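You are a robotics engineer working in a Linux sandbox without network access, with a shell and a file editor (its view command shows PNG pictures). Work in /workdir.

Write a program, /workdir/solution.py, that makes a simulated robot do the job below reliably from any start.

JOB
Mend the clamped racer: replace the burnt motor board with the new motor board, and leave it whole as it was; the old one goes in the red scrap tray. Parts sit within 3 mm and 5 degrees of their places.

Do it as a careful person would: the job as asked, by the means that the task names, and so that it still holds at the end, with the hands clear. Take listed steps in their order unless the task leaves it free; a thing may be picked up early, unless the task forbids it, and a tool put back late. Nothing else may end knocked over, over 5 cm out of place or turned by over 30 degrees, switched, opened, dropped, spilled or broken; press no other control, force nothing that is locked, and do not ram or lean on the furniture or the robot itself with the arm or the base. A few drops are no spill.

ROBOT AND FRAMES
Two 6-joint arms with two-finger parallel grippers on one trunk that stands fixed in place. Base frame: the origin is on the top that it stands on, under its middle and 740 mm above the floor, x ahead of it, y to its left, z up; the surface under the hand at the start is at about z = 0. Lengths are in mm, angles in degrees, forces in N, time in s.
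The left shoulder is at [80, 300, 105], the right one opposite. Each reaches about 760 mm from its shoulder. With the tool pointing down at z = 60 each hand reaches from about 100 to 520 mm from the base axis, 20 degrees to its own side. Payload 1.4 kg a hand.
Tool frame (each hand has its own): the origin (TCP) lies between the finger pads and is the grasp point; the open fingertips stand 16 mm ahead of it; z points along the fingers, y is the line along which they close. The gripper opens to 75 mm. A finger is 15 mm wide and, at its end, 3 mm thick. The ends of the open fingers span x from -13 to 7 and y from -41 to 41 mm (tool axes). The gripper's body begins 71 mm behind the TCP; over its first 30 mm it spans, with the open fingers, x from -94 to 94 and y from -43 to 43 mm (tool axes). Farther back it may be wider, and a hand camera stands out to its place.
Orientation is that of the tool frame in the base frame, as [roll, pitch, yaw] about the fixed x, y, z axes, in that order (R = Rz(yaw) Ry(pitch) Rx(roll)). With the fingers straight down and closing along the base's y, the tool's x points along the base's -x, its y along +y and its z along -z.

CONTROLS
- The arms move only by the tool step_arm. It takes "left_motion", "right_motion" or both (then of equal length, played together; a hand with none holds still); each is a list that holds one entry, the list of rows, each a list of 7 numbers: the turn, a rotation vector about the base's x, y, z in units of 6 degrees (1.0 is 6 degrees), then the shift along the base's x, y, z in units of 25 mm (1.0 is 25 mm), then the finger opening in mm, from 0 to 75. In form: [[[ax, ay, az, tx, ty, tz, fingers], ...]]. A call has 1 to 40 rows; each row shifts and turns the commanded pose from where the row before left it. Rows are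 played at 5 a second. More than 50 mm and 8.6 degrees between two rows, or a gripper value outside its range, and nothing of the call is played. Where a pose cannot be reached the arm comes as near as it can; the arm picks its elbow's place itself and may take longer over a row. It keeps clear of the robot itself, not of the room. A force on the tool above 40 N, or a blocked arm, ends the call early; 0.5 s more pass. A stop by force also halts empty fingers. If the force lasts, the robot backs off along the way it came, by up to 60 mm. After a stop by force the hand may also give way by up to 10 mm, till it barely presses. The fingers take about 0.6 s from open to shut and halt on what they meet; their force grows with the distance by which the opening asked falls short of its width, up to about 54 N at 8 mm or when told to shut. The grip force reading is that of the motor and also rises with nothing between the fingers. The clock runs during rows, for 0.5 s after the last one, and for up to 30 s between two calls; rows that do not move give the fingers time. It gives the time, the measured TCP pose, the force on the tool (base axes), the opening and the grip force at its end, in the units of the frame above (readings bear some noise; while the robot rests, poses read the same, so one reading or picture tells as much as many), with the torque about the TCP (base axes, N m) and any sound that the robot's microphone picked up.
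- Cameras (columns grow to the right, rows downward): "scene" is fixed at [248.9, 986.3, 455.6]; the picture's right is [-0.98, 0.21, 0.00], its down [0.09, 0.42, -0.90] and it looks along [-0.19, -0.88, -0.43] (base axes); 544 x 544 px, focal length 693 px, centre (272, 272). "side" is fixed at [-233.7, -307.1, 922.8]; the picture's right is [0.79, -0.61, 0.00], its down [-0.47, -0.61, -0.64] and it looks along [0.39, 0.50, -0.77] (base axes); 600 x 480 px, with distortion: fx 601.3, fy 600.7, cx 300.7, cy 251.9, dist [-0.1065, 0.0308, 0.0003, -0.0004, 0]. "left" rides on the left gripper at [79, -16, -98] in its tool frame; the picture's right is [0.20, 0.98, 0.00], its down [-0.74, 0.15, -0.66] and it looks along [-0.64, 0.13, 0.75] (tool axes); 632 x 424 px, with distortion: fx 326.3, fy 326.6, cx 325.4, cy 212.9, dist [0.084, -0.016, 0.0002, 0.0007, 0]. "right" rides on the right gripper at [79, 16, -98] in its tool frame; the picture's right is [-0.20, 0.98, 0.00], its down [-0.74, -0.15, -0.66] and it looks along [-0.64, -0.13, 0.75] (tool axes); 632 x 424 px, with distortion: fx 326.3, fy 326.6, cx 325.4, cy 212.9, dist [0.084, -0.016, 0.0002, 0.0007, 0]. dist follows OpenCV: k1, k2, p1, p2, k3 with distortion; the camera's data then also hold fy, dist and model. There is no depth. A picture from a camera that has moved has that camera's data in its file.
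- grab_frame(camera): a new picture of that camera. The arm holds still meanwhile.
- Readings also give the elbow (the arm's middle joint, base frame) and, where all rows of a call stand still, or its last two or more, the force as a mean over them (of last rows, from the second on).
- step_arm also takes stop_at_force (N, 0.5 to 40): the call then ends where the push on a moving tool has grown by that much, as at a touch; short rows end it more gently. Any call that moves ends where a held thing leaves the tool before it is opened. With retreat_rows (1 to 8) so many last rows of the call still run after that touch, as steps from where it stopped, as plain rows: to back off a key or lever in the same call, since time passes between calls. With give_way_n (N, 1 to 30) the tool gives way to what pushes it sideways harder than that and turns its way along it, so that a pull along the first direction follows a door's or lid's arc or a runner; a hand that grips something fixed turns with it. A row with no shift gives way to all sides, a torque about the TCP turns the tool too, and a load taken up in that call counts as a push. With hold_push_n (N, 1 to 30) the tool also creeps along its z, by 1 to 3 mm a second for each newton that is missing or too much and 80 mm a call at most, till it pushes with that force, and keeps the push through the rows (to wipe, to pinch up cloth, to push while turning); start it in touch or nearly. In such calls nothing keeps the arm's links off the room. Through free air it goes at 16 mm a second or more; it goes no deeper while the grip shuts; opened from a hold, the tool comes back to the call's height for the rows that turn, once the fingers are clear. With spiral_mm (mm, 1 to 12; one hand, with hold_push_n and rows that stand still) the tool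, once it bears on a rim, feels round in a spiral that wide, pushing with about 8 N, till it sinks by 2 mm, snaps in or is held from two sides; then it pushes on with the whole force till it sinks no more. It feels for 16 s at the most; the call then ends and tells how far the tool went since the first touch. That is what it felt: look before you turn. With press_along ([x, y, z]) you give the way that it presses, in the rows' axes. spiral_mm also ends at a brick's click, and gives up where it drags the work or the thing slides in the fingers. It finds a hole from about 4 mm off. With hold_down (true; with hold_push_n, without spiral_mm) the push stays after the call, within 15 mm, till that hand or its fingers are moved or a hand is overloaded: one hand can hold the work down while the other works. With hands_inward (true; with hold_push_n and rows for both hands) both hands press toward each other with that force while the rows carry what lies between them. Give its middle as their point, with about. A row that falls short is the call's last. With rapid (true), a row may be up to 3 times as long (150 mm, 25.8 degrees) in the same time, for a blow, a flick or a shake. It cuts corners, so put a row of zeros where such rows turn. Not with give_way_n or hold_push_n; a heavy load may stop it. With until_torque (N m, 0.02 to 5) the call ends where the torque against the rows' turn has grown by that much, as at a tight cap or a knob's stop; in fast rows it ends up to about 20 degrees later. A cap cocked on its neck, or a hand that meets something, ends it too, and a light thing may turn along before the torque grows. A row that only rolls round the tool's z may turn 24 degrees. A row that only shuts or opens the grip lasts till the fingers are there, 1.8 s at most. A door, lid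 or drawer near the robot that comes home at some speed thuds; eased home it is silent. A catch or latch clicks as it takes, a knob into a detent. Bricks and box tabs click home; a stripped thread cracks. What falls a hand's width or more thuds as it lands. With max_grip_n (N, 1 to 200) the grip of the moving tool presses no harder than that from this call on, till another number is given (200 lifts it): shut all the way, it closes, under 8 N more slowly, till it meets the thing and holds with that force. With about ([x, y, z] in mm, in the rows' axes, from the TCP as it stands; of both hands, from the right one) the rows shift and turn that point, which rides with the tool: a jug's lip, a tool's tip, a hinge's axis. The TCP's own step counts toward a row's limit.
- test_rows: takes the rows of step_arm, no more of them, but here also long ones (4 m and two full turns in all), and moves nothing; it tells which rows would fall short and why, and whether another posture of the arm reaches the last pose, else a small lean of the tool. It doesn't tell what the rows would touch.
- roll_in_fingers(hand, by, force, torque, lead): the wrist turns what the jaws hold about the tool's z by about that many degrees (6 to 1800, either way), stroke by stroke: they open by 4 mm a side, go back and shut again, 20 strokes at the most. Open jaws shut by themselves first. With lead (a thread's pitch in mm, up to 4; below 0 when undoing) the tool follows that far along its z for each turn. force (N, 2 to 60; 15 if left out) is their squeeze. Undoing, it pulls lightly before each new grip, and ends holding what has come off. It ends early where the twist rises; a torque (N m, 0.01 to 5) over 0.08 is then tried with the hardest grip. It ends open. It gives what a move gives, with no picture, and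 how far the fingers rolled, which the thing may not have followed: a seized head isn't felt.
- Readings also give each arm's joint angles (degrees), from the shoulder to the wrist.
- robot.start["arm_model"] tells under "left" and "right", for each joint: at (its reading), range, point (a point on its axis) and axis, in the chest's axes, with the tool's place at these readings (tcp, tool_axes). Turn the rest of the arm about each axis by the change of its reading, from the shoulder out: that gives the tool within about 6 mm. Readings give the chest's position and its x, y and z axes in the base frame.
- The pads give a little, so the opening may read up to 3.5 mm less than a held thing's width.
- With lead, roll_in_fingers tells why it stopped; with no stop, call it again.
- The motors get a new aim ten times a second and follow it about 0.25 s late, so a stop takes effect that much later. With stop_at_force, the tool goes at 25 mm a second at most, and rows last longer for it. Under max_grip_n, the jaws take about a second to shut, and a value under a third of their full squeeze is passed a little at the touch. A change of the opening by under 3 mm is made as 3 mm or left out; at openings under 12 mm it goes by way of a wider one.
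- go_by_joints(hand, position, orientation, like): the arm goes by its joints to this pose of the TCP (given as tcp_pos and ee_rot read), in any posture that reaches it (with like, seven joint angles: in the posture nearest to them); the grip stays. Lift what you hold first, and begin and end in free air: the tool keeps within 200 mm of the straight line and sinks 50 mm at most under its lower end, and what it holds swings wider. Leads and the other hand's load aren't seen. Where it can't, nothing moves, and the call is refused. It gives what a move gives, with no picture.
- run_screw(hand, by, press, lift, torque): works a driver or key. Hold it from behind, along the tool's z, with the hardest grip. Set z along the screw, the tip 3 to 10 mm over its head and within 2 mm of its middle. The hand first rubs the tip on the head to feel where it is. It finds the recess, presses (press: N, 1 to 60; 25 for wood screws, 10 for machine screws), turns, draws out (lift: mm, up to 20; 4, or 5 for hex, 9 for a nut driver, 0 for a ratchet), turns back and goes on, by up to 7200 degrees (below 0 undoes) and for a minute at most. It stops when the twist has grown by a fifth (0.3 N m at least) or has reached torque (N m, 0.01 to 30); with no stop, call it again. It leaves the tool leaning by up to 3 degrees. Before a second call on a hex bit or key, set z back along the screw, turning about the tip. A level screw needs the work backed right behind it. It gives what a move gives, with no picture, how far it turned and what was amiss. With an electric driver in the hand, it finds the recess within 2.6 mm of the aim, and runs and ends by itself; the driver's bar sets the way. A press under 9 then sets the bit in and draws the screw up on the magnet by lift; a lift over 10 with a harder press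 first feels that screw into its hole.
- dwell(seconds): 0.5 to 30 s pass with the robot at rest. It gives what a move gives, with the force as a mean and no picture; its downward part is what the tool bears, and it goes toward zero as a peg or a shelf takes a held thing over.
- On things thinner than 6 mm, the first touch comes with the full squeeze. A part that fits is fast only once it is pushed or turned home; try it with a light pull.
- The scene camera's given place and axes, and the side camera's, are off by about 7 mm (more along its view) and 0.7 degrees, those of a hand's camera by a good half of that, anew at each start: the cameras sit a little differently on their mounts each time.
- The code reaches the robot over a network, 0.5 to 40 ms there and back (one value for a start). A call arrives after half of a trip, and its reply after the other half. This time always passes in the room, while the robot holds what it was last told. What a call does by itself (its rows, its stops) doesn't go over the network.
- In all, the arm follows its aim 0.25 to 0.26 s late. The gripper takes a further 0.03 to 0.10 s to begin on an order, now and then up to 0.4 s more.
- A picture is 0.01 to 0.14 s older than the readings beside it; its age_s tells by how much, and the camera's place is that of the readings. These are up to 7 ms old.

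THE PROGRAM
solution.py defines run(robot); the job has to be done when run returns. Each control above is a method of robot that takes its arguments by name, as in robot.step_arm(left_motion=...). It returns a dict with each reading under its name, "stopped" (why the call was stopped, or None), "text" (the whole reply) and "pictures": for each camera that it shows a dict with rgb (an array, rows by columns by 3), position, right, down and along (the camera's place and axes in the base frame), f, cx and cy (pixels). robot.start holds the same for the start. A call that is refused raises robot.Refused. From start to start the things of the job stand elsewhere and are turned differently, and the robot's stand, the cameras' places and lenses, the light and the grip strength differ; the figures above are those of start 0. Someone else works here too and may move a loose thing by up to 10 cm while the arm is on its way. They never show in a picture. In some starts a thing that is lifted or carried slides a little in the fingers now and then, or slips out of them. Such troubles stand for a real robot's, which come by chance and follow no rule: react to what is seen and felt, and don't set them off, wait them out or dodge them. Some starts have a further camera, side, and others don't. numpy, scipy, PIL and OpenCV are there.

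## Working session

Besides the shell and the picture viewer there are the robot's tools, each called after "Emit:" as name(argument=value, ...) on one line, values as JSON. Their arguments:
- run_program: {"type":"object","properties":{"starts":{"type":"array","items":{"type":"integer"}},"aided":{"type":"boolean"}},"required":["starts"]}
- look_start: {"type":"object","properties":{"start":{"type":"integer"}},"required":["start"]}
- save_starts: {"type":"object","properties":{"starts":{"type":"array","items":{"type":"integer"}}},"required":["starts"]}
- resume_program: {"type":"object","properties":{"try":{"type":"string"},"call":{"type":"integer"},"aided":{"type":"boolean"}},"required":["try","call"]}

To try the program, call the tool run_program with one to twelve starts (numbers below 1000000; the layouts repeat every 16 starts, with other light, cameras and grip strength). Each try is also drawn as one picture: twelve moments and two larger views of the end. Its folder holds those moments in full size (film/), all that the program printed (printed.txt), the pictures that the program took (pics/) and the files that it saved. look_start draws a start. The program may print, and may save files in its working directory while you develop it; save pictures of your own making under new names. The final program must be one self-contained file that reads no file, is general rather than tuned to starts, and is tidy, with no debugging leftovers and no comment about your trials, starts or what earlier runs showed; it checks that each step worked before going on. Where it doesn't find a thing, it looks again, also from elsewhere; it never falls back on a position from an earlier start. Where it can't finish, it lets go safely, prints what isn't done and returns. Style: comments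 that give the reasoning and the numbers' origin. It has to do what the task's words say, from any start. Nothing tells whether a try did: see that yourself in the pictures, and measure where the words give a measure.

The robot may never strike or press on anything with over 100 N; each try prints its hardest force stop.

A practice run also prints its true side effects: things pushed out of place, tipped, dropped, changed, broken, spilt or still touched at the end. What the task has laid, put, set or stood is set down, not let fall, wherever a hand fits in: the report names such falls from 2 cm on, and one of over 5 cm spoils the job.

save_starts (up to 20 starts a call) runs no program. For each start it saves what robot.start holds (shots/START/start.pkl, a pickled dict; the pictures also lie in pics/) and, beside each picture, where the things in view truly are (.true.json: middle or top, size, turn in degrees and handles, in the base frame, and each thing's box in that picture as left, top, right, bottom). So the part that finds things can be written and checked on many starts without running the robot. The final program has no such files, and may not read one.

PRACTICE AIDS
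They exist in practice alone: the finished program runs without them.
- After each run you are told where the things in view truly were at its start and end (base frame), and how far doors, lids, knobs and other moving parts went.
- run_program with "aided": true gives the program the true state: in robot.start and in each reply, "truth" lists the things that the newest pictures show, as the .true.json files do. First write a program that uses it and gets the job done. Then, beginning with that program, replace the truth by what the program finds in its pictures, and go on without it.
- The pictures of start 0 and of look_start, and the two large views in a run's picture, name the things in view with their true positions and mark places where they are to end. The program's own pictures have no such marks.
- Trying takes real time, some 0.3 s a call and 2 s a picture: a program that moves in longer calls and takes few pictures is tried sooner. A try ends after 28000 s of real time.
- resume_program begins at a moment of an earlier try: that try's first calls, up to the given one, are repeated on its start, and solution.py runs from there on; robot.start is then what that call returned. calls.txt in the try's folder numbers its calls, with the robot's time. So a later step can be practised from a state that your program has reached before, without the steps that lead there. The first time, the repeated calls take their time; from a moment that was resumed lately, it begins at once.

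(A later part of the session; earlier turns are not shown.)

```bash
cd /workdir; cat src/e_table.py; sed -n 1,330p src/f_job.py
```

```text
# --------------------------------------------------------------------------- room on the table

class Table:
    """A map of how high things stand, to choose grasps, places and ways that touch nothing."""

    CELL = 4.0
    ORIGIN = np.array([-100.0, -660.0])
    NEAR = 250   # tall things stand farther ahead, or the hands could not have started there

    def __init__(self, arms):
        X, Y = np.meshgrid(np.arange(190), np.arange(330))
        self.places = self.ORIGIN + self.CELL * np.stack([X, Y], -1)
        self.votes = np.zeros(X.shape)   # above 0 where bare table was seen
        self.tints = {}
        # The robot's own mast, on the origin, and the arms' feet, with their plates.
        self.robot = 400.0 * (length(self.places) < 58)
        for arm in arms:
            away = np.abs(self.places - arm.base)
            self.robot += 400.0 * (length(away) < 50) + 8.0 * np.all(away < [40, 105], -1)

    def colours(self, view, screens):
        """The table's cells in a view: their tint, as logs of yellow over blue and of red over
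        green, which shadows leave alone; their brightness; a weight that falls with distance."""
        points = np.dstack([self.places, np.zeros(self.votes.shape)])
        rgb = view.sample(view.project(points), cv2.blur(view.rgb, (5, 5)))
        distance = length(points - view.eye)
        return (np.log(rgb + 4) @ [[0.5, 1], [0.5, -1], [-1, 0]], rgb[..., 1],
                view.shows(points, screens) * (distance < SIGHT) * (200 / distance) ** 2)

    def learn(self, views):
        """Near the robot a camera sees mostly table, which tells its tint in that camera."""
        seen = [self.colours(view, view.fingers) for view in views]
        near = (self.places[..., 0] > 100) & (self.places[..., 0] < 290)
        self.tints[views[0].arm] = np.median(
            np.vstack([tint[near & (weight > 0)] for tint, _, weight in seen]), 0)

    def note(self, view, screens):
        """The table's yellow varies by 0.03; the leaflet's paper has 0.13 less of it. Glare
        bleaches the table as well, so what is nearly white does not count against it."""
        tint, brightness, weight = self.colours(view, screens)
        alike = np.all(np.abs(tint - self.tints[view.arm] - [0.015, 0]) < [0.08, 0.05], -1)
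        self.votes += weight * np.where(alike, 1.0, -1.0 * (brightness < 225))

    def note_under(self, part):
        """What a part covers is table, and will be free once it is gone."""
        self.votes[length(self.places - part.pose[:2, 3]) < length(part.half) + 10] = 5

    def note_obstacle(self, place):
        self.votes[length(self.places - place) < 35] = -50

    def known(self, things):
        """The heights of the modelled things alone."""
        heights = np.zeros(self.votes.shape, np.float32)
        for thing in things:
            T = thing.lying
            if T[2, 3] < 15 and tilt_of(T) < 5:   # it stands on the table
                T = raised(T, -T[2, 3])
            for solid in thing.solids:
                points, layer = apply(T, solid.points), np.zeros_like(heights)
                cells = np.int32(np.round((points[:, :2] - self.ORIGIN) / self.CELL))
                cv2.fillConvexPoly(layer, cv2.convexHull(cells), float(points[:, 2].max()))
                heights = np.maximum(heights, layer)
        return heights

    def heights(self, things):
        """All heights. What was never seen bare is taken to rise from its rim as steeply as the
        leaflet on its stand does: 60 degrees, or 1.75 mm for each mm."""
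        known = self.known(things)
        # Specks under 28 mm across that pass for table are pictures on the leaflet.
        bare = cv2.morphologyEx(np.uint8((self.votes > 0) | (known > 0)), cv2.MORPH_OPEN,
                                np.ones((7, 7), np.uint8)) > 0
        depth = self.distances(bare)
        # The leaflet faces the robot and its sides are sheer, so in a wide patch the depth counts
        # from the front rim. It may stand askew: the greatest within 40 mm sideways is taken.
        X = self.places[..., 0]
        wide = ~bare & (X > self.NEAR) & (cv2.dilate(depth, np.ones((21, 21), np.uint8)) > 30)
        behind = np.nan_to_num(X - np.fmax.accumulate(np.where(bare, X, np.nan), 1))
        sheer = wide * cv2.dilate(behind, np.ones((21, 1), np.uint8))
        # Its lowest 12 mm mirror the table's tint and are missed.
        depth = np.maximum(depth, cv2.dilate(sheer, np.ones((7, 7), np.uint8)))
        return np.maximum(np.maximum(known, self.robot), 1.75 * np.maximum(depth - self.CELL, 0))

    def distances(self, mask):
        return cv2.distanceTransform(np.uint8(~mask), cv2.DIST_L2, 5) * self.CELL

    def at(self, image, places):
        cells = np.float32((places - self.ORIGIN) / self.CELL)
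        return cv2.remap(np.float32(image), cells[..., 0], cells[..., 1], cv2.INTER_LINEAR)

    def room(self, heights, probes, places, yaws):
        """The least room sideways (places by yaws) of probes, whose z is their true height. It
        is below 0 where one of them lies inside something."""
        out = np.full((len(places), len(yaws)), np.inf)
        levels = np.maximum(probes[:, 2] // 4 * 4, 0)
        for z in np.unique(levels):
            free = self.distances(heights > z)
            free -= np.maximum(self.distances(heights <= z) - self.CELL, 0)
            for k, yaw in enumerate(yaws):
                points = places[:, None] + apply(pose(yaw=yaw), probes[levels == z])[:, :2]
                out[:, k] = np.minimum(out[:, k], self.at(free, points).min(1))
        return out - self.CELL / 2


def strain(arm, places, headings, lean):
    """A cost (places by headings) for working there. The arm is best at 170 to 260 mm from its
    foot. Its wrist turns 118 degrees either way, of which some are kept for corrections, and a
    sideways lean shifts that range. The fingers lean toward the foot by 40 degrees at 150 mm
    from it and by 20 at 300 mm."""
    radius = length(places - arm.base)[:, None]
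    wrist = np.abs(wrap(headings - arm.bearing(places)[:, None]))
    inward, sideways = lean * np.cos(np.radians(wrist)), lean * np.sin(np.radians(wrist))
    wrist = wrist - 0.45 * sideways
    cost = (np.maximum(radius - 260, 0) / 80) ** 2 + (np.maximum(170 - radius, 0) / 30) ** 2
    return np.where((wrist < 106) & (inward < 60 - radius / 7.5), cost + (wrist / 90) ** 4, np.inf)


def crowding(room):
    """A cost for having less than 30 mm of room, which soars under 10 mm."""
    return (np.maximum(30 - room, 0) / 14) ** 2 + (np.maximum(10 - room, 0) / 2.5) ** 2


# ----------------------------------------------------------------------------------- the job

STACK, TRAY, TABLE = 'on the racer', 'in the tray', 'on the table'

# Two rounds of places to look from, for the left hand (the right one's are their mirror image):
# x, y, z of the TCP, its yaw, and how far the fingers lean forward. Each round covers all of the
# table that the hands can reach. They lie nearer to the robot than the hands start, where
# nothing tall stands.
LOOKOUTS = (((225, 330, 160, 75, 20), (225, 370, 140, -45, 0), (200, 250, 140, -90, 20),
             (150, 130, 180, -105, 10), (200, 170, 160, 30, 10)),
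            ((200, 370, 160, 75, 10), (200, 330, 140, -30, 0), (225, 250, 140, -75, 0),
             (200, 130, 160, -120, 0), (225, 130, 160, -90, 0), (225, 210, 160, 45, 10)))
REST = (225, 320, 130, 0, 0)

REACH = 415   # from its foot, for an upright hand with room to lift
HOPELESS = 42   # the crowding of a hand that overlaps something by more than a cell of the map
DETOUR = 6    # the cost of one more grasp, on the scale of strain and crowding


def mirrored(arm, x, y, z, yaw, lean):
    side = np.sign(arm.base[1])
    return pose([x, side * y, z], turn([0, -lean, 0]) @ DOWN, side * yaw)


class Job:
    def __init__(self, robot):
        self.arms = [Arm(robot, 'left'), Arm(robot, 'right')]
        self.calibration, self.table = Calibration(self.arms), Table(self.arms)
        self.racer, self.tray = racer_frame(), scrap_tray()
        self.burnt, self.new = burnt_board(), new_board()
        self.controller, self.canopy = flight_controller(), canopy()
        self.things = [self.racer, self.tray, self.burnt, self.new, self.controller, self.canopy]
        self.stack = [self.burnt, self.controller, self.canopy]
        self.fitter = None     # the arm that works on the racer
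        self.working = None    # the arm that is away from its resting place
        self.setbacks = []     # (arm, tool pose, cost) of what did not work
        self.steps = [(self.canopy, TABLE), (self.controller, TABLE), (self.burnt, TRAY),
                      (self.new, STACK), (self.controller, STACK), (self.canopy, STACK)]

    # ---- seeing things

    def others(self, *left_out):
        """The things whose place is known."""
        return [thing for thing in self.things if thing.trusted and thing not in left_out]

    def screens(self, view, *left_out):
        return view.fingers + [planes for thing in self.others(*left_out)
                               for planes in planes_of(thing.solids, thing.pose)]

    def seat(self, height):
        """The level pose at that height over the stack's middle."""
        return levelled(self.racer.pose @ pose([0, 0, height]))

    def fit_racer(self, view, guess, shift, tilt, starts):
        """Fit the frame, with the top part on it, from one start after the other."""
        outlines = self.racer.outlines + [outline.placed(pose([0, 0, part.seat])) for part in self.stack[-1:]
                                          for outline in part.outlines if outline.kind != 'hole']
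        solids = self.racer.solids + [Solid(solid.points + [0, 0, part.seat])
                                      for part in self.stack for solid in part.solids]
        screens, fits = self.screens(view, self.racer, *self.stack), []
        for start in starts:
            fits.append(Fit(view, outlines, solids, screens, guess, shift, tilt, start))
            if fits[-1].match > 0.8:
                break
        fit = max(fits, key=lambda fit: fit.match * fit.amount, default=None)
        return fit if fit and fit.match > 0.6 and fit.amount > 40 else None

    def note_racer(self, view, fit):
        for thing, height in [(self.racer, 0)] + [(part, part.seat) for part in self.stack]:
            thing.note(view.arm, view.angles, fit.pose @ pose([0, 0, height]))
            thing.trusted = True

    def see_racer(self, view):
        """Sight the racer near where it is known to be."""
        guess = self.calibration.racer
        laden = view.arm.load is not None

        def starts():
            yield guess
            for part in [] if laden else self.stack[-1:]:
                face, _ = match_face(view, part, raised(guess, part.seat), 50, range(-9, 10, 3),
                                     view.fingers)
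                yield raised(face, -part.seat)
            for sx, sy in CORNERS:
                yield pose([3 * sx, 3 * sy, 0]) @ guess

        # A held part hides most of the frame; then the calibration has to supply the tilt.
        fit = self.fit_racer(view, guess, *((3, 0.7) if laden else (15, 4)), starts())
        if fit:
            self.note_racer(view, fit)
            if not laden:
                self.calibration.add(view, fit)
        return fit is not None

    def fit_loose(self, view, thing, floors):
        """All fits of the thing, standing at one of those heights. The leaflet shows the same
        things, but its prints do not match a level thing of the true size at the true height."""
        screens, out = self.screens(view, thing), []
        for floor in floors:
            for _, place in paint_patches(view, thing, floor):
                if floor > TRAY_FLOOR and self.racer.trusted and self.off_racer(place) > 110:
                    continue
                start, score = match_face(view, thing, pose(place), max(thing.half) * 1.2,
                                          range(0, thing.symmetry, 6), screens)
                if score < 0.25:
                    continue
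                distance = length(place - view.eye)
                fit = fit_any_way_round(view, thing, screens, start, 5 + distance / 20)
                if (fit.match > 0.65 and fit.amount > 25 and tilt_of(fit.pose) < 12
                        and abs(fit.pose[2, 3] - floor) < 6 + distance / 10
                        and thing.scorched in (None, looks_scorched(view, fit.pose, screens))):
                    out.append(fit)
        return out

    def fit_fallen(self, view, part):
        """The best fit of a part that may lie any way up, within 250 mm of its last place."""
        screens, last = self.screens(view, part), part.pose
        heights = self.table.heights(self.others(part))
        twins = [other for other in self.others(part, *self.stack) if other.paint == part.paint]

        def plausible(fit):
            """It rests on something, and that is not the leaflet; it is not the other board."""
            place = apply(fit.pose, part.middle)[:2]
            support = self.table.at(heights, apply(fit.pose, part.corners)[None, :, :2]).max()
            return (fit.match > 0.62 and fit.amount > 40
                    and -8 < part.lowest(fit.pose) < support + 8 < 90
                    and all(length(twin.pose[:2, 3] - place) > 25 for twin in twins))

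        fits = self.fit_loose(view, part, [0, part.seat])
        fits += [fit_tumbled(view, part, screens, pixels, length(place - view.eye))
                 for pixels, place in paint_patches(view, part, 0)
                 if length(place[:2] - last[:2, 3]) < 250]
        # A plain underside looks the same each way round, so the last pose is favoured.
        near = fit_part(view, part, screens, last, 6)
        return max(filter(plausible, fits + [near]), default=None,
                   key=lambda fit: fit.merit() * (1.08 if fit is near else 1))

    def off_racer(self, place):
        return length(place[:2] - self.racer.pose[:2, 3])

    def see(self, view, thing):
        """Sight a thing anywhere in the view."""
        if thing in self.stack:
            return self.see_racer(view)
        if thing.fallen:
            fit = self.fit_fallen(view, thing)
        else:
            floors = [0] if thing is self.tray or not thing.sighting else [0, thing.seat]
            fit = max(self.fit_loose(view, thing, floors), default=None, key=Fit.merit)
        thing.trusted = fit is not None
        if fit is None:
            return False
        T = fit.pose
        if thing is self.burnt and tilt_of(T) > 100:   # scrap may lie either way up
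            T = T @ thing.flip
        if thing is self.new and tilt_of(T) < 45:
            T = read_lettering(view, thing, T)
        if thing is self.canopy and thing.facing(view.eye, T) is thing.underside:
            T = find_lens(view, thing, T, self.screens(view, thing))
        if thing.sighting:   # of its equal poses, keep to the one it had
            change = yaw_of(inverse(T) @ thing.pose)
            T = T @ pose(yaw=thing.symmetry * round(change / thing.symmetry))
        thing.note(view.arm, view.angles, T)
        if thing is self.tray or (self.place_of(thing) == TABLE and not thing.fallen):
            self.calibration.add(view, fit, 0)
        if thing is not self.tray:
            self.table.note_under(thing)
        return True

    def see_held(self, view):
        """Measure how the part lies in the fingers; it may have slid or tipped in them."""
        part, guess = view.arm.load, view.arm.load.pose
        fits = []
        for drop, pitch in ((0, 0), (5, 0), (0, 12), (0, -12), (10, 0), (5, 24), (5, -24)):
            start = moved(guess, np.r_[0, 0, -drop, view.tool[:3, 1] * pitch], guess[:3, 3])
            fits.append(Fit(view, part.facing(view.eye, guess), part.solids, view.fingers, guess,
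                            6, 8, start, (16, 12, 8, 5, 3, 2, 2)))
            if fits[-1].match > 0.8:
                break
        fit = max(fits, key=lambda fit: fit.match)
        if fit.match > 0.6:
            part.note(view.arm, view.angles, fit.pose)
        return fit.match > 0.6

    def place_of(self, part):
        """Where a part that is not held lies, by its last sighting; None if in no proper place."""
        T = part.pose
        if part in self.stack:
            return STACK
        if self.tray.trusted and np.all(np.abs((inverse(self.tray.pose) @ T)[:2, 3]) < self.tray.half):
            return TRAY if T[2, 3] < TRAY_FLOOR + 8 and tilt_of(T) < 10 else None
        return TABLE if T[2, 3] < 6 + length(part.in_hand[:3, 3]) / 15 and tilt_of(T) < 8 else None

    def look(self, arm):
        view = arm.look()
        self.table.note(view, self.screens(view))
        return view

    def viewpoints(self, arm, place, wrists):
        """Poses that look at a place from 130 mm up, with the wrist turned by these angles."""
        radius = length(place[:2] - arm.base)
        near = arm.base + (place[:2] - arm.base) * np.clip(radius, 150, 340) / radius
        yaws = arm.bearing(place) + np.array(wrists)
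        return [pose([*near, 130], DOWN, yaw) @ pose([25, 0, 0]) for yaw in yaws]

    def find(self, thing):
        """Look for a thing: from here, round where it was, then over the whole table."""
        arms, stops = self.arms, []
        if self.working:
            stops.append((self.working, None))
        if thing.sighting:
            place = thing.pose[:3, 3]
            arms = sorted(arms, key=lambda arm: length(place[:2] - arm.base))
            stops += [(arms[0], T) for T in self.viewpoints(arms[0], place, (0, 80, -80))]
        stops += [(arm, mirrored(arm, *lookout)) for lookouts in LOOKOUTS for arm in arms
                  for lookout in lookouts]
        for arm, T in stops:
            if T is not None:
                self.travel(arm, T)
            view = self.look(arm)
            if self.see(view, thing):
                return view
        raise GiveUp(f'the {thing.name} is nowhere to be seen')

    # ---- the first look round

    def survey(self):
        views = []
        for lookouts in LOOKOUTS:
            for arm in self.arms:
                own = []
                for lookout in lookouts:
                    self.travel(arm, mirrored(arm, *lookout))
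                    own.append(arm.look())
                arm.calibrate_colours(own)
                if not arm.calibrate_mount(own):
                    raise GiveUp(f'the {arm.side} camera does not show its fingers')
                for view in own:
                    view.refresh()
                self.table.learn(own)
                views += own
            if self.discover_racer(views):
                break
        else:
            raise GiveUp('the racer is nowhere to be seen')

        # Views with the wrist turned well to both sides tell the joints' errors apart.
        place = self.racer.pose[:3, 3]
        self.fitter = min(self.arms, key=lambda arm: length(place[:2] - arm.base))
        for T in self.viewpoints(self.fitter, place, (-75, 0, 75)):
            self.travel(self.fitter, T)
            views.append(self.fitter.look())
            self.see_racer(views[-1])
        for thing in (self.tray, self.new):
            self.discover(thing, views)
        for view in views:
            view.refresh()
            self.table.note(view, self.screens(view))
        for thing in (self.tray, self.new):
            if not thing.trusted:
                self.find(thing)
        return True

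    def discover_racer(self, views):
        """The racer is found by its canopy, and borne out by the frame round it."""
        found = []
        for view in views:
            for top in self.fit_loose(view, self.canopy, [self.canopy.seat]):
                start = top.pose @ pose([0, 0, -self.canopy.seat])
                fit = self.fit_racer(view, levelled(start), 20, 4, [start])
                if fit:
                    found.append((fit, view))
        if found:
            fit, best = max(found, key=lambda pair: pair[0].merit())
            self.note_racer(best, fit)
            self.calibration.add(best, fit)
            for view in views:
                if view is not best:
                    view.refresh()
                    if view.shows(self.seat(76)[None, :3, 3], view.fingers)[0]:
                        self.see_racer(view)
        return bool(found)

    def discover(self, thing, views):
        found = []
        for view in views:
            view.refresh()
            found += [(fit.merit(), view) for fit in self.fit_loose(view, thing, [0])]
        if found:
            self.see(max(found, key=lambda pair: pair[0])[1], thing)

    # ---- moving about

    def make_way(self, arm):
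        """One hand works at a time; the other waits at its side of the table."""
        if self.working not in (None, arm):
            self.rest()

    def travel(self, arm, goal):
        """Go to the goal, keeping hand and load 12 mm above all that lies within 30 mm of them,
        and above a board's height in any case."""
        self.make_way(arm)
        self.working = arm
        heights = self.table.known([thing for thing in self.things
                                    if thing.sighting and thing is not arm.load])
        size = 2 * int(30 / Table.CELL) + 1
        heights = cv2.dilate(heights, cv2.getStructuringElement(cv2.MORPH_ELLIPSE, (size, size)))
        probes = hand_probes(*sorted([arm.gap, arm.order], reverse=True))
        if arm.load:
            probes = np.vstack([probes, apply(arm.load.in_hand, arm.load.corners)])
        path = arm.path(goal, 25)
        poses = np.array([arm.tool] + [T for T, _ in path])
        points, places = np.array([apply(T, probes) for T in poses]), poses[:, :3, 3]
        lack = np.maximum(self.table.at(heights, points[..., :2]), 20) + 12 - points[..., 2]
        # The hand lags, so it starts to climb early: slopes of 1 in 2 at the most.
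        needed = (places[:, 2] + lack.max(1) - length(places[:, None, :2] - places[:, :2]) / 2).max(1)
        if needed[0] > places[0, 2] + 3:
            arm.settle(raised(arm.tool, needed[0] - places[0, 2]), 5, 15)
        stopped = arm.follow([(raised(T, max(0, z - T[2, 3])), seed)
                              for (T, seed), z in zip(path, needed[1:])])
        if stopped:
            raise Mishap(f'the {arm.side} hand was stopped on its way: {stopped}')
        if length(goal[:3, 3] - arm.tool[:3, 3]) > 8:
            arm.settle(goal, 8, 15)
        if length(goal[:3, 3] - arm.tool[:3, 3]) > 25:
            raise self.setback(arm, goal, 50, f'the {arm.side} hand does not get through')

    def rest(self):
        arm = self.working
        arm.order = 75.0
```

```bash
cd /workdir; sed -n 331,730p src/f_job.py; cat mk.py drops.py drops.json; cat tools/ed.py
```

```text
        self.travel(arm, mirrored(arm, *REST))
        self.working = None

    # ---- choosing grasps and places

    def hand_cost(self, part, arm, hold, heights, places, yaws):
        """The cost (places by yaws) of the tool's pose hold, shifted and turned so, with the
        fingers round that part or, with none, shut."""
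        headings = yaws + heading(hold)
        probes = apply(hold, hand_probes(part.opening, part.width) if part else hand_probes(0, 0))
        cost = (crowding(self.table.room(heights, probes, places, yaws))
                + strain(arm, places, headings, lean_of(hold)))
        for other, T, penalty in self.setbacks:
            if other is arm:
                cost += penalty * np.outer(length(places - T[:2, 3]) < 30,
                                           np.abs(wrap(headings - heading(T))) < 40)
        return cost

    def setback(self, arm, T, penalty, message):
        """Make the tool pose T less likely to be chosen again; returns the Mishap to raise."""
        self.setbacks.append((arm, T, penalty))
        return Mishap(message)

    def next_moves(self, part, goal, holds, direct=True, rest=np.eye(4)):
        """For each way to hold the part, (arm, tool pose in its frame): the cost of bringing it
        to the goal, where it is to go next, and the pose to set it down in there.

        Where a hold does not serve at the goal, the part is set down on the table on the way,
        in the attitude rest, placed and turned so that the hold which does serve is an easy one.
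        """
        here, heights = part.pose, self.table.heights(self.others(part))
        yaws = np.arange(0.0, 360, 15) + yaw_of(self.racer.pose)
        outline = apply(rest, np.vstack([part.corners, disc(0, 0, part.half[0]), disc(0, 0, 8)]))
        outline = np.unique(outline.round() * [1, 1, 0], axis=0)

        def costs(ways, places, floor):
            common = (crowding(self.table.room(heights, outline + [0, 0, floor], places, yaws))
                      + np.abs(wrap(yaws - yaw_of(here))) / 180)
            out = []
            for arm, hold in ways:
                cost = self.hand_cost(part, arm, raised(rest @ hold, floor), heights, places, yaws)
                out.append(np.where(length(places - arm.base)[:, None] < REACH, common + cost, np.inf))
            return np.array(out)

        def best(cost, where, places, floor):
            row, column = np.unravel_index(np.argmin(cost), cost.shape)
            return cost[row, column], where, pose([*places[row], floor], yaw=yaws[column]) @ rest

        # Only the racer's own arm, with its camera over the nose, sees the posts well enough.
        finishers, finish = [(self.fitter, part.grasp(0))], np.zeros(1)
        moves = [(np.inf, None, None)] * len(holds)
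        if tilt_of(rest) > 45:   # the next hold has to bring it a quarter turn nearer to top up
            settled = pose(axes=rest[:3, :3].round())
            finishers = [(arm, hold) for yaw in part.grasps for _, hold in part.holds(settled, yaw)
                         if tilt_of(part.resting(hold)) < tilt_of(rest) - 45 for arm in self.arms]
        elif goal == TRAY:
            places = apply(self.tray.pose, [(x, y, 0) for x in range(-20, 21, 10)
                                            for y in range(-30, 31, 10)])[:, :2]
            finishers = [(arm, part.grasp(yaw)) for arm in self.arms for yaw in part.grasps]
            finish = costs(finishers, places, TRAY_FLOOR).min((1, 2))
            if direct:
                moves = [best(cost, TRAY, places, TRAY_FLOOR)
                         for cost in costs(holds, places, TRAY_FLOOR)]
        elif goal == STACK and direct:
            moves = [(0 if arm is self.fitter and abs(heading(hold)) < 45 and abs(lean_of(hold)) < 12
                      else np.inf, STACK, None) for arm, hold in holds]

        places = self.table.places[::4, ::4][(heights == 0)[::4, ::4]]
        places = places[np.min([length(places - arm.base) for arm in self.arms], 0) < REACH]
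        onward = np.min(costs(finishers, places, 0) + finish[:, None, None], 0)
        # Where no finisher reaches, the part at least gets nearer to one.
        onward = np.minimum(onward, 30 + length(places - self.fitter.base)[:, None] / 20)
        onward += DETOUR * (1 + part.rests) + length(places - here[:2, 3])[:, None] / 100
        relays = [best(cost + onward, TABLE, places, 0) for cost in costs(holds, places, 0)]
        return [min(pair, key=lambda move: move[0]) for pair in zip(moves, relays)]

    def destination(self, arm, goal, direct=True):
        """Where the held part is to go next, and the pose to set it down in there."""
        part, hold = arm.load, inverse(arm.load.in_hand)
        cost, where, target = self.next_moves(part, goal, [(arm, hold)], direct, part.resting(hold))[0]
        if not np.isfinite(cost):
            raise Mishap(f'there is no place for the {part.name}')
        return where, target

    def choose_grasp(self, part, goal):
        """The best arm and hold for taking the part, if any, counting what has to follow. Close
        to the racer or to the robot's feet and mast, the hand may only fit in with a lean.

        A part that lies on its edge or its back is turned a quarter at a time: it is taken with
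        the hand leaning far one way, and set down with the hand leaning the other way.
        """
        if part in self.stack:
            return self.fitter, part.grasp(0)
        heights, place = self.table.heights(self.others(part)), part.pose[:2, 3]
        ways = [(arm, yaw) for arm in self.arms for yaw in part.grasps]
        moves = self.next_moves(part, goal, [(arm, part.grasp(yaw)) for arm, yaw in ways])
        options = []
        for (arm, yaw), (onward, *_) in zip(ways, moves):
            for lean, hold in part.holds(part.lying, yaw):
                T = pose([*-place, 0]) @ part.lying @ hold
                cost = self.hand_cost(part, arm, T, heights, place[None], np.zeros(1)).item()
                if cost < HOPELESS:
                    cost += onward + (lean / 10) ** 2 + tilt_of(part.resting(hold)) / 2
                    options.append((cost, arm, hold))
        for _, arm, hold in sorted(options, key=lambda option: option[0]):
            T = part.lying @ hold
            if arm.bends_to(T) and arm.bends_to(raised(T, part.headroom(hold))):
                self.make_way(arm)
                if arm.reaches(T, part.opening):
                    return arm, hold
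        return None

    # ---- handling parts

    def pick(self, arm, part, hold):
        planned, clear = part.pose, part.headroom(hold)

        def goal(height=0):
            """The grasp, or a pose that much higher with the part still between the fingers."""
            T = part.lying @ hold
            up = [0, 0, 1] - T[2, 1] * T[:3, 1]
            return pose(up * height / up[2]) @ T

        arm.order = part.opening
        self.travel(arm, goal(clear + 45))
        for _ in range(4):
            if not self.see(self.look(arm), part):
                part.trusted = False
                raise self.setback(arm, goal(), 5, f'the {part.name} is not where it was')
            change = difference(part.pose, planned)
            if length(change[:2]) > 30 or length(change[3:]) > 12:
                raise Mishap(f'the {part.name} lies otherwise than planned for')
            miss = difference(goal(clear), arm.tool)
            if length(miss[:2]) < 3 and abs(miss[2]) < 5 and length(miss[3:]) < 3:
                break
            try:
                arm.settle(goal(clear), 2.5, 12, stop_at_force=20)
            except Mishap as mishap:
                raise self.setback(arm, goal(), 30, mishap)
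        else:
            raise self.setback(arm, goal(), 5, f'the hand does not get over the {part.name}')

        height = arm.lower(goal(), 8)
        if height > 2.5:
            raise self.setback(arm, goal(), 15, f'the fingers met something beside the {part.name}')
        if height < -2:   # so deep, they would also shut on what lies under the part
            arm.settle(goal(), 2, 4)
        # The fingers draw the part into their middle and square to them.
        x, _, z = (inverse(arm.tool) @ part.pose)[:3, 3]
        in_hand = pose([x, 0, z], inverse(hold)[:3, :3])
        arm.set_fingers(0.0)
        if not arm.grips(part):
            part.trusted = False
            raise Mishap(f'the fingers shut to {arm.gap} mm, which is not the {part.name}')
        on_posts = part.lowest(part.pose) > 30 and self.off_racer(part.pose[:3, 3]) < 50
        arm.load, self.stack = part, [other for other in self.stack if other is not part]
        part.note(arm, arm.angles, arm.tool @ in_hand)
        part.attempts = 0
        if on_posts:
            self.draw_off(arm)
        else:
            self.draw_out(arm)

    def drag(self, part):
        """Where no grasp fits, set the shut fingertips on the part and draw it into the open.
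        One that stands on edge is drawn toward its underside, so that it tips over top up."""
        heights, T = self.table.heights(self.others(part)), part.pose
        middle, normal, corners = apply(T, part.middle), T[:2, 2], apply(T, part.corners)
        shifts, yaws = disc(0, 0, 45)[:, :2], np.arange(0, 360, 15)
        starts = middle[:2] + 0.2 * (shifts - np.outer(shifts @ normal, normal))   # its open side
        room = sum(self.table.room(heights, corners, share * shifts, [0]) for share in (0.4, 1))
        hold = pose([0, 0, corners[:, 2].max() + 16], DOWN)
        costs = np.array([sum(self.hand_cost(None, arm, hold, heights, places, yaws)
                              for places in (starts, starts + shifts)) for arm in self.arms])
        costs += 0.2 * (shifts @ normal)[:, None] - room / 4
        index, row, column = np.unravel_index(np.argmin(costs), costs.shape)
        arm, top = self.arms[index], pose([*starts[row], 0], yaw=yaws[column]) @ hold
        part.trusted, part.fallen = False, True
        self.make_way(arm)
        if not (arm.bends_to(top) and arm.reaches(top, 0)):
            raise self.setback(arm, top, 50, f'no hand gets at the {part.name}')
        arm.order = 0.0
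        self.travel(arm, raised(top, 40))
        arm.lower(raised(top, middle[2] - corners[:, 2].max()), 4, 5)
        # Under the drag the soft arm stays about a third behind its command.
        arm.glide(pose([*1.4 * shifts[row], 0]) @ arm.tool, 4, hold_push_n=3)
        arm.settle(raised(arm.tool, 80), 8, 12)
        arm.set_fingers(part.opening)
        self.setbacks.append((arm, top, 10))

    def draw_off(self, arm):
        """Lift the part straight up until it is clear of the posts."""
        part = arm.load
        top = raised(arm.tool, POST_TOP + 12 - part.lowest(part.pose))
        for _ in range(3):
            arm.glide(top, 5, stop_at_force=20)
            if part.lowest(part.pose) > POST_TOP + 6:
                return
        arm.unload()
        raise Mishap(f'the {part.name} does not come off')

    def draw_out(self, arm):
        """A part that lies close by a motor is drawn aside before it is lifted past it."""
        part = arm.load
        shifts = np.vstack([disc(0, 0, radius)[:, :2] for radius in (0, 10, 20, 30)])
        probes = np.vstack([apply(arm.tool, hand_probes(arm.gap, arm.gap))]
                           + [apply(raised(part.pose, 6), solid.points) for solid in part.solids])
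        room = self.table.room(self.table.heights(self.others(part)), probes, shifts, [0])[:, 0]
        shift = shifts[np.argmax(np.minimum(room, 10) - length(shifts) / 10)]
        if shift.any():
            arm.glide(raised(arm.tool, 8), 5)
            arm.glide(pose([*shift, 0]) @ arm.tool, 5, stop_at_force=10)

    def let_go(self, arm):
        """Open the fingers and lift them clear, to where the camera sees the part well."""
        part = arm.unload()
        arm.set_fingers(part.opening)
        arm.settle(raised(arm.tool, part.headroom(inverse(part.in_hand)) + 42), 8, 12)

    def set_down(self, arm, target):
        part = arm.load
        goal = target @ inverse(part.in_hand)
        if not (arm.bends_to(goal) and arm.reaches(goal, part.opening)):
            raise self.setback(arm, goal, 50, f'the {arm.side} hand does not fit where the {part.name} was to go')
        self.travel(arm, raised(goal, 25))
        height = arm.lower(target @ inverse(part.in_hand), 5, 12)
        if abs(height) > 4:   # it may have slid in the fingers
            self.see_held(arm.look())
            if arm.lower(target @ inverse(part.in_hand), 5, 12) > 6:
                self.table.note_obstacle(target[:2, 3])
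                raise Mishap(f'something lies where the {part.name} was to go')
        part.rests += 1
        self.let_go(arm)

    def check_tray(self, arm):
        """The tray is loose and may have been moved: see it again before anything is laid in."""
        place = self.tray.pose[:3, 3]
        wrist = np.clip(wrap(heading(arm.tool) - arm.bearing(place)), -60, 60)
        self.travel(arm, self.viewpoints(arm, place, [wrist])[0])
        if not self.see(self.look(arm), self.tray):
            raise Mishap('the tray is not where it was')

    def line_up(self, arm, height, within):
        """Bring the held part over the stack's middle, seeing both in the same picture."""
        part = arm.load
        for _ in range(5):
            view = arm.look()
            if not (self.see_held(view) and self.see_racer(view)):
                raise Mishap(f'the {part.name} and the racer are not both in sight')
            miss = difference(self.seat(height), part.pose)
            if length(miss[:2]) < within and -3 < miss[2] < 1.5 and abs(miss[5]) < 1 and length(miss[3:5]) < 2:
                return
            # Friction holds the hand some mm off to one side on the way up and to the other on
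            # the way down, so each correction ends in a descent, as the fit itself will.
            goal = self.seat(height) @ inverse(part.in_hand)
            arm.follow([(raised(goal, z), arm.angles) for z in (8, 8, 4, 0)], stop_at_force=8)

    def mount(self, arm):
        part = arm.load
        part.attempts += 1
        self.travel(arm, self.seat(POST_TOP + 20) @ inverse(part.in_hand))
        if part.entry < POST_TOP:
            self.line_up(arm, POST_TOP + 5, 2)
            arm.lower(self.seat(part.entry + 8) @ inverse(part.in_hand), 6)
        self.line_up(arm, part.entry + 4, 1)
        goal = self.seat(part.seat) @ inverse(part.in_hand)
        height = arm.lower(goal, 5, 12)
        if height > 2:   # it bears on the posts' tips: feel round for the holes
            arm.play([np.zeros(6)] * 2, hold_push_n=6, spiral_mm=4)
            height = arm.tool[2, 3] - goal[2, 3]
        if 2 < height < part.entry - part.seat - 3:
            height = arm.lower(goal, 8, 15)
        if height > 4:
            self.draw_off(arm)
            raise Mishap(f'the {part.name} stays {height:.0f} mm above its seat')
        part.fittings += 1
        self.let_go(arm)

    def snapped(self):
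        """The canopy pops as it comes off its catch, and snaps as it goes home."""
        return [sound for sound in self.fitter.sounds if sound in ('pop', 'snap')][-1:] == ['snap']

    def press_home(self):
        """Press on the middle of the canopy with shut fingers. Held in them it would bear on
        one edge; free, it levels itself, and its catch takes at 15 to 20 N."""
        arm = self.fitter
        top = self.seat(self.canopy.seat + self.canopy.height + 16) @ pose(axes=DOWN)
        arm.order = 0.0
        self.travel(arm, raised(top, 15))
        arm.settle(raised(top, 8), 2, 8)
        if abs(arm.lower(top, 4, 8)) < 6:
            for force in (22, 30):
                if not self.snapped():
                    arm.play([np.zeros(6)] * 10, hold_push_n=force)
        arm.settle(raised(top, 35), 8, 12)
        return self.snapped()

    def check_seat(self, part, view):
        """A part seen in its seat belongs to the stack again."""
        if part not in self.stack and self.off_racer(part.pose[:3, 3]) < 10 and self.see_racer(view):
            miss = difference(part.pose, self.racer.pose @ pose([0, 0, part.seat]))
            if length(miss[:3]) < 2.5 and length(miss[3:]) < 4:
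                self.stack.append(part)

    # ---- the steps

    def arrived(self, part, goal):
        """Whether a part that is not held is seen at its goal, and fast there."""
        if goal == TRAY and not self.tray.trusted:
            self.find(self.tray)
        if not part.trusted:
            self.check_seat(part, self.find(part))
        if self.place_of(part) != goal:
            return False
        if part is not self.canopy or goal != STACK or self.press_home():
            return True
        if part.fittings > 2:
            raise GiveUp('the canopy is in place, but its catch was not heard to take')
        return False

    def advance(self, part, goal):
        """Take the part up if it is not held, and bring it to its goal or nearer to it."""
        arm = self.working
        if arm is None or arm.load is None:
            if self.arrived(part, goal):
                return True
            grasp = self.choose_grasp(part, goal)
            if grasp is None:
                self.drag(part)
                return False
            arm, hold = grasp
            self.pick(arm, part, hold)
        # A part that twice fails to go on is set down, to be taken afresh.
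        direct = self.tray.trusted if goal == TRAY else part.attempts < 2
        where, target = self.destination(arm, goal, direct)
        if where == STACK:
            self.mount(arm)
        elif where == TRAY:
            self.check_tray(arm)
            self.set_down(arm, self.destination(arm, goal)[1])
            self.tray.trusted = False   # the check is to rest on a fresh sight of both
        else:
            self.set_down(arm, target)
        return False

    def persist(self, attempts, action, *arguments):
        """Repeat an action until it reports success."""
        for _ in range(attempts):
            try:
                if action(*arguments):
                    return True
            except Mishap as mishap:
                print(f'{mishap}; trying again')
                self.back_off()
        return False

    def back_off(self):
        """Release what the fingers hold by mistake, and lift them above the stack."""
        arm = self.working
        if arm:
            with suppress(Mishap):
                if arm.load is None and arm.order == 0:
                    arm.set_fingers(min(max(arm.gap + 18, 60), 75))
                arm.glide(raised(arm.tool, max(0, 105 - arm.tool[2, 3])), 10)

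    def work(self):
        if not self.persist(3, self.survey):
            raise GiveUp('the hands cannot look round the table')
        while self.steps:
            part, goal = self.steps[0]
            part.rests = 0
            if not self.persist(30, self.advance, part, goal):
                raise GiveUp(f'the {part.name} could not be brought {goal}')
            self.steps.pop(0)

    def withdraw(self):
        """Set down what is still held, and take the hand clear of the work."""
        arm = self.working
        if arm and arm.load:
            self.set_down(arm, self.destination(arm, TABLE)[1])
        if arm:
            self.rest()
        return True


def run(robot):
    job = Job(robot)
    try:
        job.work()
        print('Done: the new motor board is in the racer, the burnt one in the tray.')
    except GiveUp as reason:
        print(f'Stopped: {reason}.')
        print('Not done:', '; '.join(f'{part.name} {goal}' for part, goal in job.steps))
    if not job.persist(5, job.withdraw):
        print('Not done: the hand could not be freed and taken clear.')
import sys,glob
s=''.join(open(f).read() for f in sorted(glob.glob('/workdir/src/[a-f]_*.py')))
open('/workdir/sol.py','w').write(s)
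if 'final' in sys.argv: open('/workdir/solution.py','w').write(s)
else:
    arg=' '.join(sys.argv[1:])
    open('/workdir/solution.py','w').write(f"import sys\nsys.path.insert(0,'/workdir')\ndef run(robot):\n    import devlog\n    devlog.live(robot,{arg!r})\n")
"""dev only: lets the held part go at a chosen place, to exercise the recovery"""
import os,numpy as np
# start: (steps left, 'S' stack or 'T' tray, distance from it)
PLAN={}
def setup():
    s=int(os.getcwd().split('start')[-1]); import json
    return json.load(open('/workdir/drops.json')).get(str(s))
def inject(robot,job,plan,kw):
    arm=job and job.working
    if not arm or not arm.load or len(job.steps)!=plan[0] or any(k not in ('left_motion','right_motion','stop_at_force') for k in kw): return None
    key=arm.side+'_motion'; rows=np.array(kw[key][0]); c=(job.tray if plan[1]=='T' else job.racer).pose[:2,3]
    p=arm.load.pose[:3,3]
    def state(p):
        if plan[1] in 'ST': return np.linalg.norm(p[:2]-c)<plan[2]
        if plan[1]=='H': return p[2]>plan[2]
        return np.linalg.norm(p[:2]-c)<40 and p[2]<plan[2]
    inside=state(p)
    for k,row in enumerate(rows):
        for f in np.arange(0.1,1.01,0.1):
            if state(p+f*row[3:6]*25)!=inside:
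                part=np.vstack([rows[:k],np.r_[row[:6]*f,row[6]]])
                robot.step_arm(**{key:[part.tolist()]})
                robot.step_arm(**{key:[[[0]*6+[75]]*3]})
                robot.step_arm(**{key:[[[0,0,0,0,0,0.8,75]]]})
                r=dict(robot.step_arm(**{key:[[[0]*6+[0]]*3]})); r['stopped']='INJECTED DROP'
                print('INJECTED',arm.load.name,plan,'height',round(arm.load.pose[2,3]+part[:,5].sum()*25))
                return r
        p=p+row[3:6]*25
{"101": [6, "S", 25], "103": [6, "S", 70], "104": [5, "S", 12], "105": [5, "S", 35], "106": [4, "S", 20], "107": [4, "S", 70], "108": [4, "T", 65], "109": [3, "U", 80], "110": [3, "S", 45], "113": [2, "S", 8], "115": [1, "S", 8], "116": [1, "S", 110]}def sub(f,a,b,n=1):
    s=open(f).read(); assert s.count(a)>=1,(f,a); assert n!=1 or s.count(a)==1,(f,a,s.count(a)); open(f,'w').write(s.replace(a,b))
def between(f,a,b,new):
    s=open(f).read(); i=s.index(a); j=s.index(b,i); open(f,'w').write(s[:i]+new+s[j:])
A,B,C,D,E,F=['/workdir/src/'+x for x in ('a_geometry.py','b_models.py','c_vision.py','d_arm.py','e_table.py','f_job.py')]
```

```bash
cd /workdir; cat devlog.py; cat tools/seen.py; cat tools/after.sh tools/brief.sh tools/clean.sh; ls runs | tail -30
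```

```text
"""dev harness: records replies, logs, replays"""
import sys,pickle,time,glob,traceback,importlib,os
import numpy as np, cv2
sys.path.insert(0,'/workdir')
import sol
np.set_printoptions(precision=1,suppress=True,linewidth=220)
class End(BaseException): pass
def pack(r):
    r=dict(r)
    if r.get('pictures'):
        r['pictures']={k:{**p,'rgb':cv2.imencode('.png',np.asarray(p['rgb'])[...,::-1],[cv2.IMWRITE_PNG_COMPRESSION,1])[1]} for k,p in r['pictures'].items()}
    return r
def unpack(r):
    r=dict(r)
    if r.get('pictures'):
        r['pictures']={k:{**p,'rgb':cv2.imdecode(p['rgb'],1)[...,::-1].copy()} for k,p in r['pictures'].items()}
    return r
class Refused(Exception): pass
class Proxy:
    def __init__(s,robot,tape=None,upto=10**9):
        s.robot=robot; s.tape=tape; s.upto=upto; s.rec=[]; s.n=0; s.truth={}
        s.start=unpack(tape['start']) if tape else robot.start
        s.Refused=robot.Refused if robot else Refused
    def __getattr__(s,name):
        def call(**kw):
            if s.tape and s.n<min(s.upto,len(s.tape['calls'])):
                n,k,r=s.tape['calls'][s.n]
                if n!=name or k.keys()!=kw.keys(): print('TAPE DIVERGES at',s.n+1,n,name,list(k),list(kw)); raise End()
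                s.rec.append((n,k,r)); r=unpack(r)
            elif s.robot is None: raise End()
            else:
                r=None
                if name=='step_arm' and DROP[0]:
                    import drops; r=drops.inject(s.robot,JOB[0],DROP[0],kw)
                    if r: DROP[0]=None
                r=r or getattr(s.robot,name)(**kw); s.rec.append((name,kw,pack(r)))
            s.n+=1
            if 'truth' in r:
                t=r['truth']; t=t['things'] if isinstance(t,dict) else t
                for x in t: s.truth[x['name']]=x
            if name=='test_rows':
                if 'every' not in r['text']: print(f'  #{s.n} test',r['text'][:120])
            elif name!='grab_frame':
                h='left' if 'left_motion' in kw else 'right'
                extra=[l for l in r['text'].split('\n') if not l.startswith(('left_','right_','time_s','chest','left joints','right joints','stopped'))]
                o={k:v for k,v in kw.items() if 'motion' not in k}
                rows=np.array(kw[h+'_motion'][0])
                if VERBOSE[0]: print(f"  #{s.n} t{r['time_s']} {h[0]} n{len(rows)} d{rows[:,3:6].sum(0)*25} {o or ''} p{np.array(r[h+'_tcp_pos'])} F{np.array(r[h+'_wrist_force'])} gap {r[h+'_finger_gap']}/{r[h+'_gripper_force']}",(r['stopped'] or '')[:70],[e[:110] for e in extra] or '')
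            return r
        return call
DROP=[None]; KEEP=[False]; VERBOSE=[True]; PX=[None]; JOB=[None]; HOOK={}
def fmt(T): return f"{T[:3,3]} yaw {np.degrees(np.arctan2(T[1,0],T[0,0])):.1f} tilt {sol.tilt_of(T):.1f}"
def instrument():
    if hasattr(sol,'_done'): return
    sol._done=True
    def wrapm(cls,name,before=None,after=None):
        f=getattr(cls,name)
        def g(self,*a,**k):
            if before: before(self,*a,**k)
            r=f(self,*a,**k)
            if after: after(self,r,*a,**k)
            if name in HOOK: HOOK[name](self,r,*a,**k)
            return r
        setattr(cls,name,g)
    J=sol.Job
    wrapm(J,'__init__',after=lambda s,r,*a:JOB.__setitem__(0,s))
    wrapm(sol.Arm,'look',after=lambda s,r:setattr(r,'n',PX[0].n))
    def fit_after(s,r,view,outlines,solids,screens,*a,**k):
        LAST.append(s)
        if KEEP[0]: s.view,s.outlines,s.solids,s.screens=view,outlines,solids,screens; s.cam=view.to_camera@s.pose; FITS.append(s)
        if len(FITS)>400: del FITS[0]
    wrapm(sol.Fit,'__init__',after=fit_after)
    def ms():
        o=' '.join(f'{f.match:.2f}/{f.amount:.0f}' for f in LAST); LAST.clear(); return '('+o+')'
    wrapm(sol.Arm,'calibrate_mount',after=lambda s,r,v:print('mount',s.side,sol.difference(s.mount,s.given_mount),ms()))
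    def see_after(s,r,view,thing):
        if thing not in s.stack: print(f' see#{view.n}',thing.name,fmt(thing.pose) if r else 'NO',ms())
    wrapm(J,'see',after=see_after)
    wrapm(J,'see_racer',after=lambda s,r,view:print(f' racer#{view.n}',fmt(s.racer.pose) if r else 'NO',ms()))
    wrapm(J,'see_held',after=lambda s,r,view:print(f' held#{view.n}',view.arm.load.in_hand[:3,3],sol.turn_of(view.arm.load.in_hand@sol.pose(axes=sol.DOWN)),'' if r else 'NO',fmt(view.arm.load.pose),ms()))
    wrapm(J,'survey',after=lambda s,r:print('survey done: offsets',s.arms[0].offsets,s.arms[1].offsets,'racer',fmt(s.calibration.racer)))
    wrapm(J,'discover_racer',after=lambda s,r,v:print('discover_racer',r,ms()))
    wrapm(J,'discover',after=lambda s,r,t,v:print('discover',t.name,t.trusted,ms()))
    wrapm(J,'persist',before=lambda s,n,a,*x:x and print('=== bring',x[0].name,x[1]))
    wrapm(J,'choose_grasp',after=lambda s,r,p,g:r and print(' grasp',r[0].side,round(sol.heading(r[1])),'lean',round(sol.lean_of(r[1])),'world lean',round(sol.lean_of(p.pose@r[1])),'wrist',round(sol.wrap(sol.heading(p.pose@r[1])-r[0].bearing(p.pose[:3,3]))),'rest',round(sol.tilt_of(p.resting(r[1])))))
    wrapm(J,'destination',after=lambda s,r,*a:print(' dest',r[0],'' if r[1] is None else fmt(r[1])))
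    for n in ('drag','pick','mount','set_down','find','line_up','let_go','press_home'): wrapm(J,n,before=lambda s,*a,n=n:print('-',n,*[x.name for x in a if hasattr(x,'name')]))
    wrapm(sol.Arm,'lower',after=lambda s,r,*a:print(f' lower -> {r:.1f}'))
    def seat_after(s,r,p,v):
        if s.off_racer(p.pose[:3,3])<30: print(' seat check',p.name,sol.difference(p.pose,s.racer.pose@sol.pose([0,0,p.seat])),p in s.stack)
    wrapm(J,'check_seat',after=seat_after)
FITS=[]; LAST=[]
def go(px,arg=''):
    instrument(); PX[0]=px; t=time.process_time()
    try:
        if 'survey' in arg:
            j=sol.Job(px); j.survey()
        elif 'exp' in arg:
            import exp; exp.run(px)
        else: sol.run(px)
    except End: print('end of tape')
    except Exception: traceback.print_exc(file=sys.stdout)
    j=JOB[0]
    if j: print('calls',px.n,'pics',sum(n=='grab_frame' for n,_,_ in px.rec),'MB',__import__('resource').getrusage(0).ru_maxrss//1024,'cpu',round(time.process_time()-t,1),'offsets',j.arms[0].offsets,j.arms[1].offsets)
def live(robot,arg=''):
    tape=None; upto=0
    if arg.startswith('resume'):
        _,run,upto=arg.split()[:3]; tape=pickle.load(open(f'/workdir/runs/{run}/tape.pkl','rb')); upto=int(upto)
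    px=Proxy(robot,tape,upto)
    if 'drops' in arg:
        import drops; DROP[0]=drops.setup()
    out=sys.stdout; sys.stdout=f=open('log.txt','w',buffering=1)
    try: go(px,arg)
    finally:
        sys.stdout=out; f.close(); pickle.dump(dict(start=pack(px.start),calls=px.rec),open('tape.pkl','wb'))
        L=open('log.txt').read().split('\n')
        print('\n'.join(l[:100] for l in L if 'trying again' in l or l.startswith(('Done','Stopped','Not done','Traceback','EXP','TAPE')) or 'Error' in l)[-(2500 if 'exp' in arg else 250):])
def replay(run,arg='',upto=10**9):
    d=glob.glob(f'/workdir/runs/{run}*')[0]
    go(Proxy(None,pickle.load(open(d+'/tape.pkl','rb')),upto),arg)
def draw(fit,sc=1.5,im=None):
    v=fit.view
    if im is None: im=cv2.resize(v.rgb.astype(np.uint8),None,fx=sc,fy=sc,interpolation=cv2.INTER_CUBIC)
    T=v.place@fit.cam
    for o in fit.outlines:
        P,px,n,_=sol.trace(v,o,T); ok=v.shows(sol.apply(T,P),fit.screens+sol.planes_of(fit.solids,T))
        if not ok.any(): continue
        t,w=sol.find_edges(v,o,px[ok],n[ok],2)
        for u,g in zip(px[ok],(sol.length(t-px[ok])<1.3)&(w>0.2)):
            cv2.circle(im,tuple(((u+0.5)*sc*16-8).astype(int).tolist()),12,(0,255,255) if g else (255,0,255),-1,cv2.LINE_AA,4)
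    return im
def save(im,f='/tmp/m.png'): cv2.imwrite(f,np.ascontiguousarray(im)[...,::-1])
if __name__=='__main__':
    if '-q' in sys.argv: VERBOSE[0]=False
    replay(sys.argv[1],' '.join(sys.argv[2:]))
"""python tools/seen.py RUN n n n RUN n n: replays and draws the best fit of those see() calls"""
import sys,io,contextlib,cv2,numpy as np
sys.path.insert(0,'/workdir'); import devlog,sol
from sol import *
ims=[]; want={}
for a in sys.argv[1:]:
    if a.isdigit(): want[run].append(int(a))
    else: run=a; want[run]=[]
devlog.KEEP[0]=True; out=sys.stdout
for run,ns in want.items():
    def hook(job,r,view,thing):
        fits=[f for f in devlog.FITS if f.view is view and f.solids is thing.solids]; devlog.FITS.clear()
        if view.n not in ns: return
        fits.sort(key=lambda f:-f.merit())
        print(run[-3:],view.n,r,[('%.2f/%.0f'%(f.match,f.amount),round(thing.lowest(f.pose)),round(tilt_of(f.pose))) for f in fits[:5]],file=out)
        im=devlog.draw(fits[0],1.5) if fits else cv2.resize(view.rgb.clip(0,255).astype(np.uint8),None,fx=1.5,fy=1.5)
        P=fits[0].pose if fits and fits[0].match>0.4 else thing.pose
        u=(view.project(apply(P,thing.middle))*1.5).astype(int).clip(150,[798,486])
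        im=im[u[1]-150:u[1]+150,u[0]-150:u[0]+150].copy(); cv2.putText(im,f'{run[-3:]} {view.n} {"ok" if r else "NO"}',(3,15),0,.5,(255,0,255),2); ims.append(im)
    devlog.HOOK['see']=hook
    with contextlib.redirect_stdout(io.StringIO()): devlog.replay(run,'',max(ns))
while len(ims)%5: ims.append(ims[0]*0)
devlog.save(np.vstack([np.hstack(ims[k:k+5]) for k in range(0,len(ims),5)]))
#!/bin/bash
# after.sh batch start... : what followed the injected drop
b=$1; shift
for s in "$@"; do echo "##### $s"; sed -n '/^INJECTED/,$p' runs/${b}_start$s/log.txt | grep -E '^(INJ|===| grasp| dest|Done|Stopped|- drag|Trace|.*Error| see)|trying again' | sed -E 's/ \(.*//; s/ +/ /g; s/; trying again/!/; s/(burnt|new) motor board|flight controller|canopy/./; s/\.[0-9]//g; s/world lean/wl/' | awk '/^===/{exit} /^ see.* NO/{n++; next} {if(n)print " NO x" n; n=0; print}' | head -${N:-25} | tr '\n' '|'; echo; done
#!/bin/bash
# brief.sh run [pattern]
grep -E '^(===| grasp| dest|survey|calls|Done|Stopped)|trying again| NO| seat check' runs/$1/log.txt | cut -c1-${2:-130}
#!/bin/bash
sed -E "s/ +\['head pan[^]]*\]'?\]?//; s/stopped in row ([0-9]+) \((left|right) hand\): the force on the tool changed by as.*/STOP\1/; s/\{'stop_at_force': ([0-9]+)\}/f\1/; s/ +/ /g" | cut -c1-${1:-170}
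028_start108
028_start109
028_start110
028_start113
028_start115
028_start116
029_start120
030_start101
030_start103
030_start104
030_start105
030_start106
030_start107
030_start108
030_start109
030_start110
030_start113
030_start115
030_start116
031_start104
031_start109
032_start101
032_start103
032_start104
032_start105
032_start106
032_start107
032_start108
032_start109
032_start115
```

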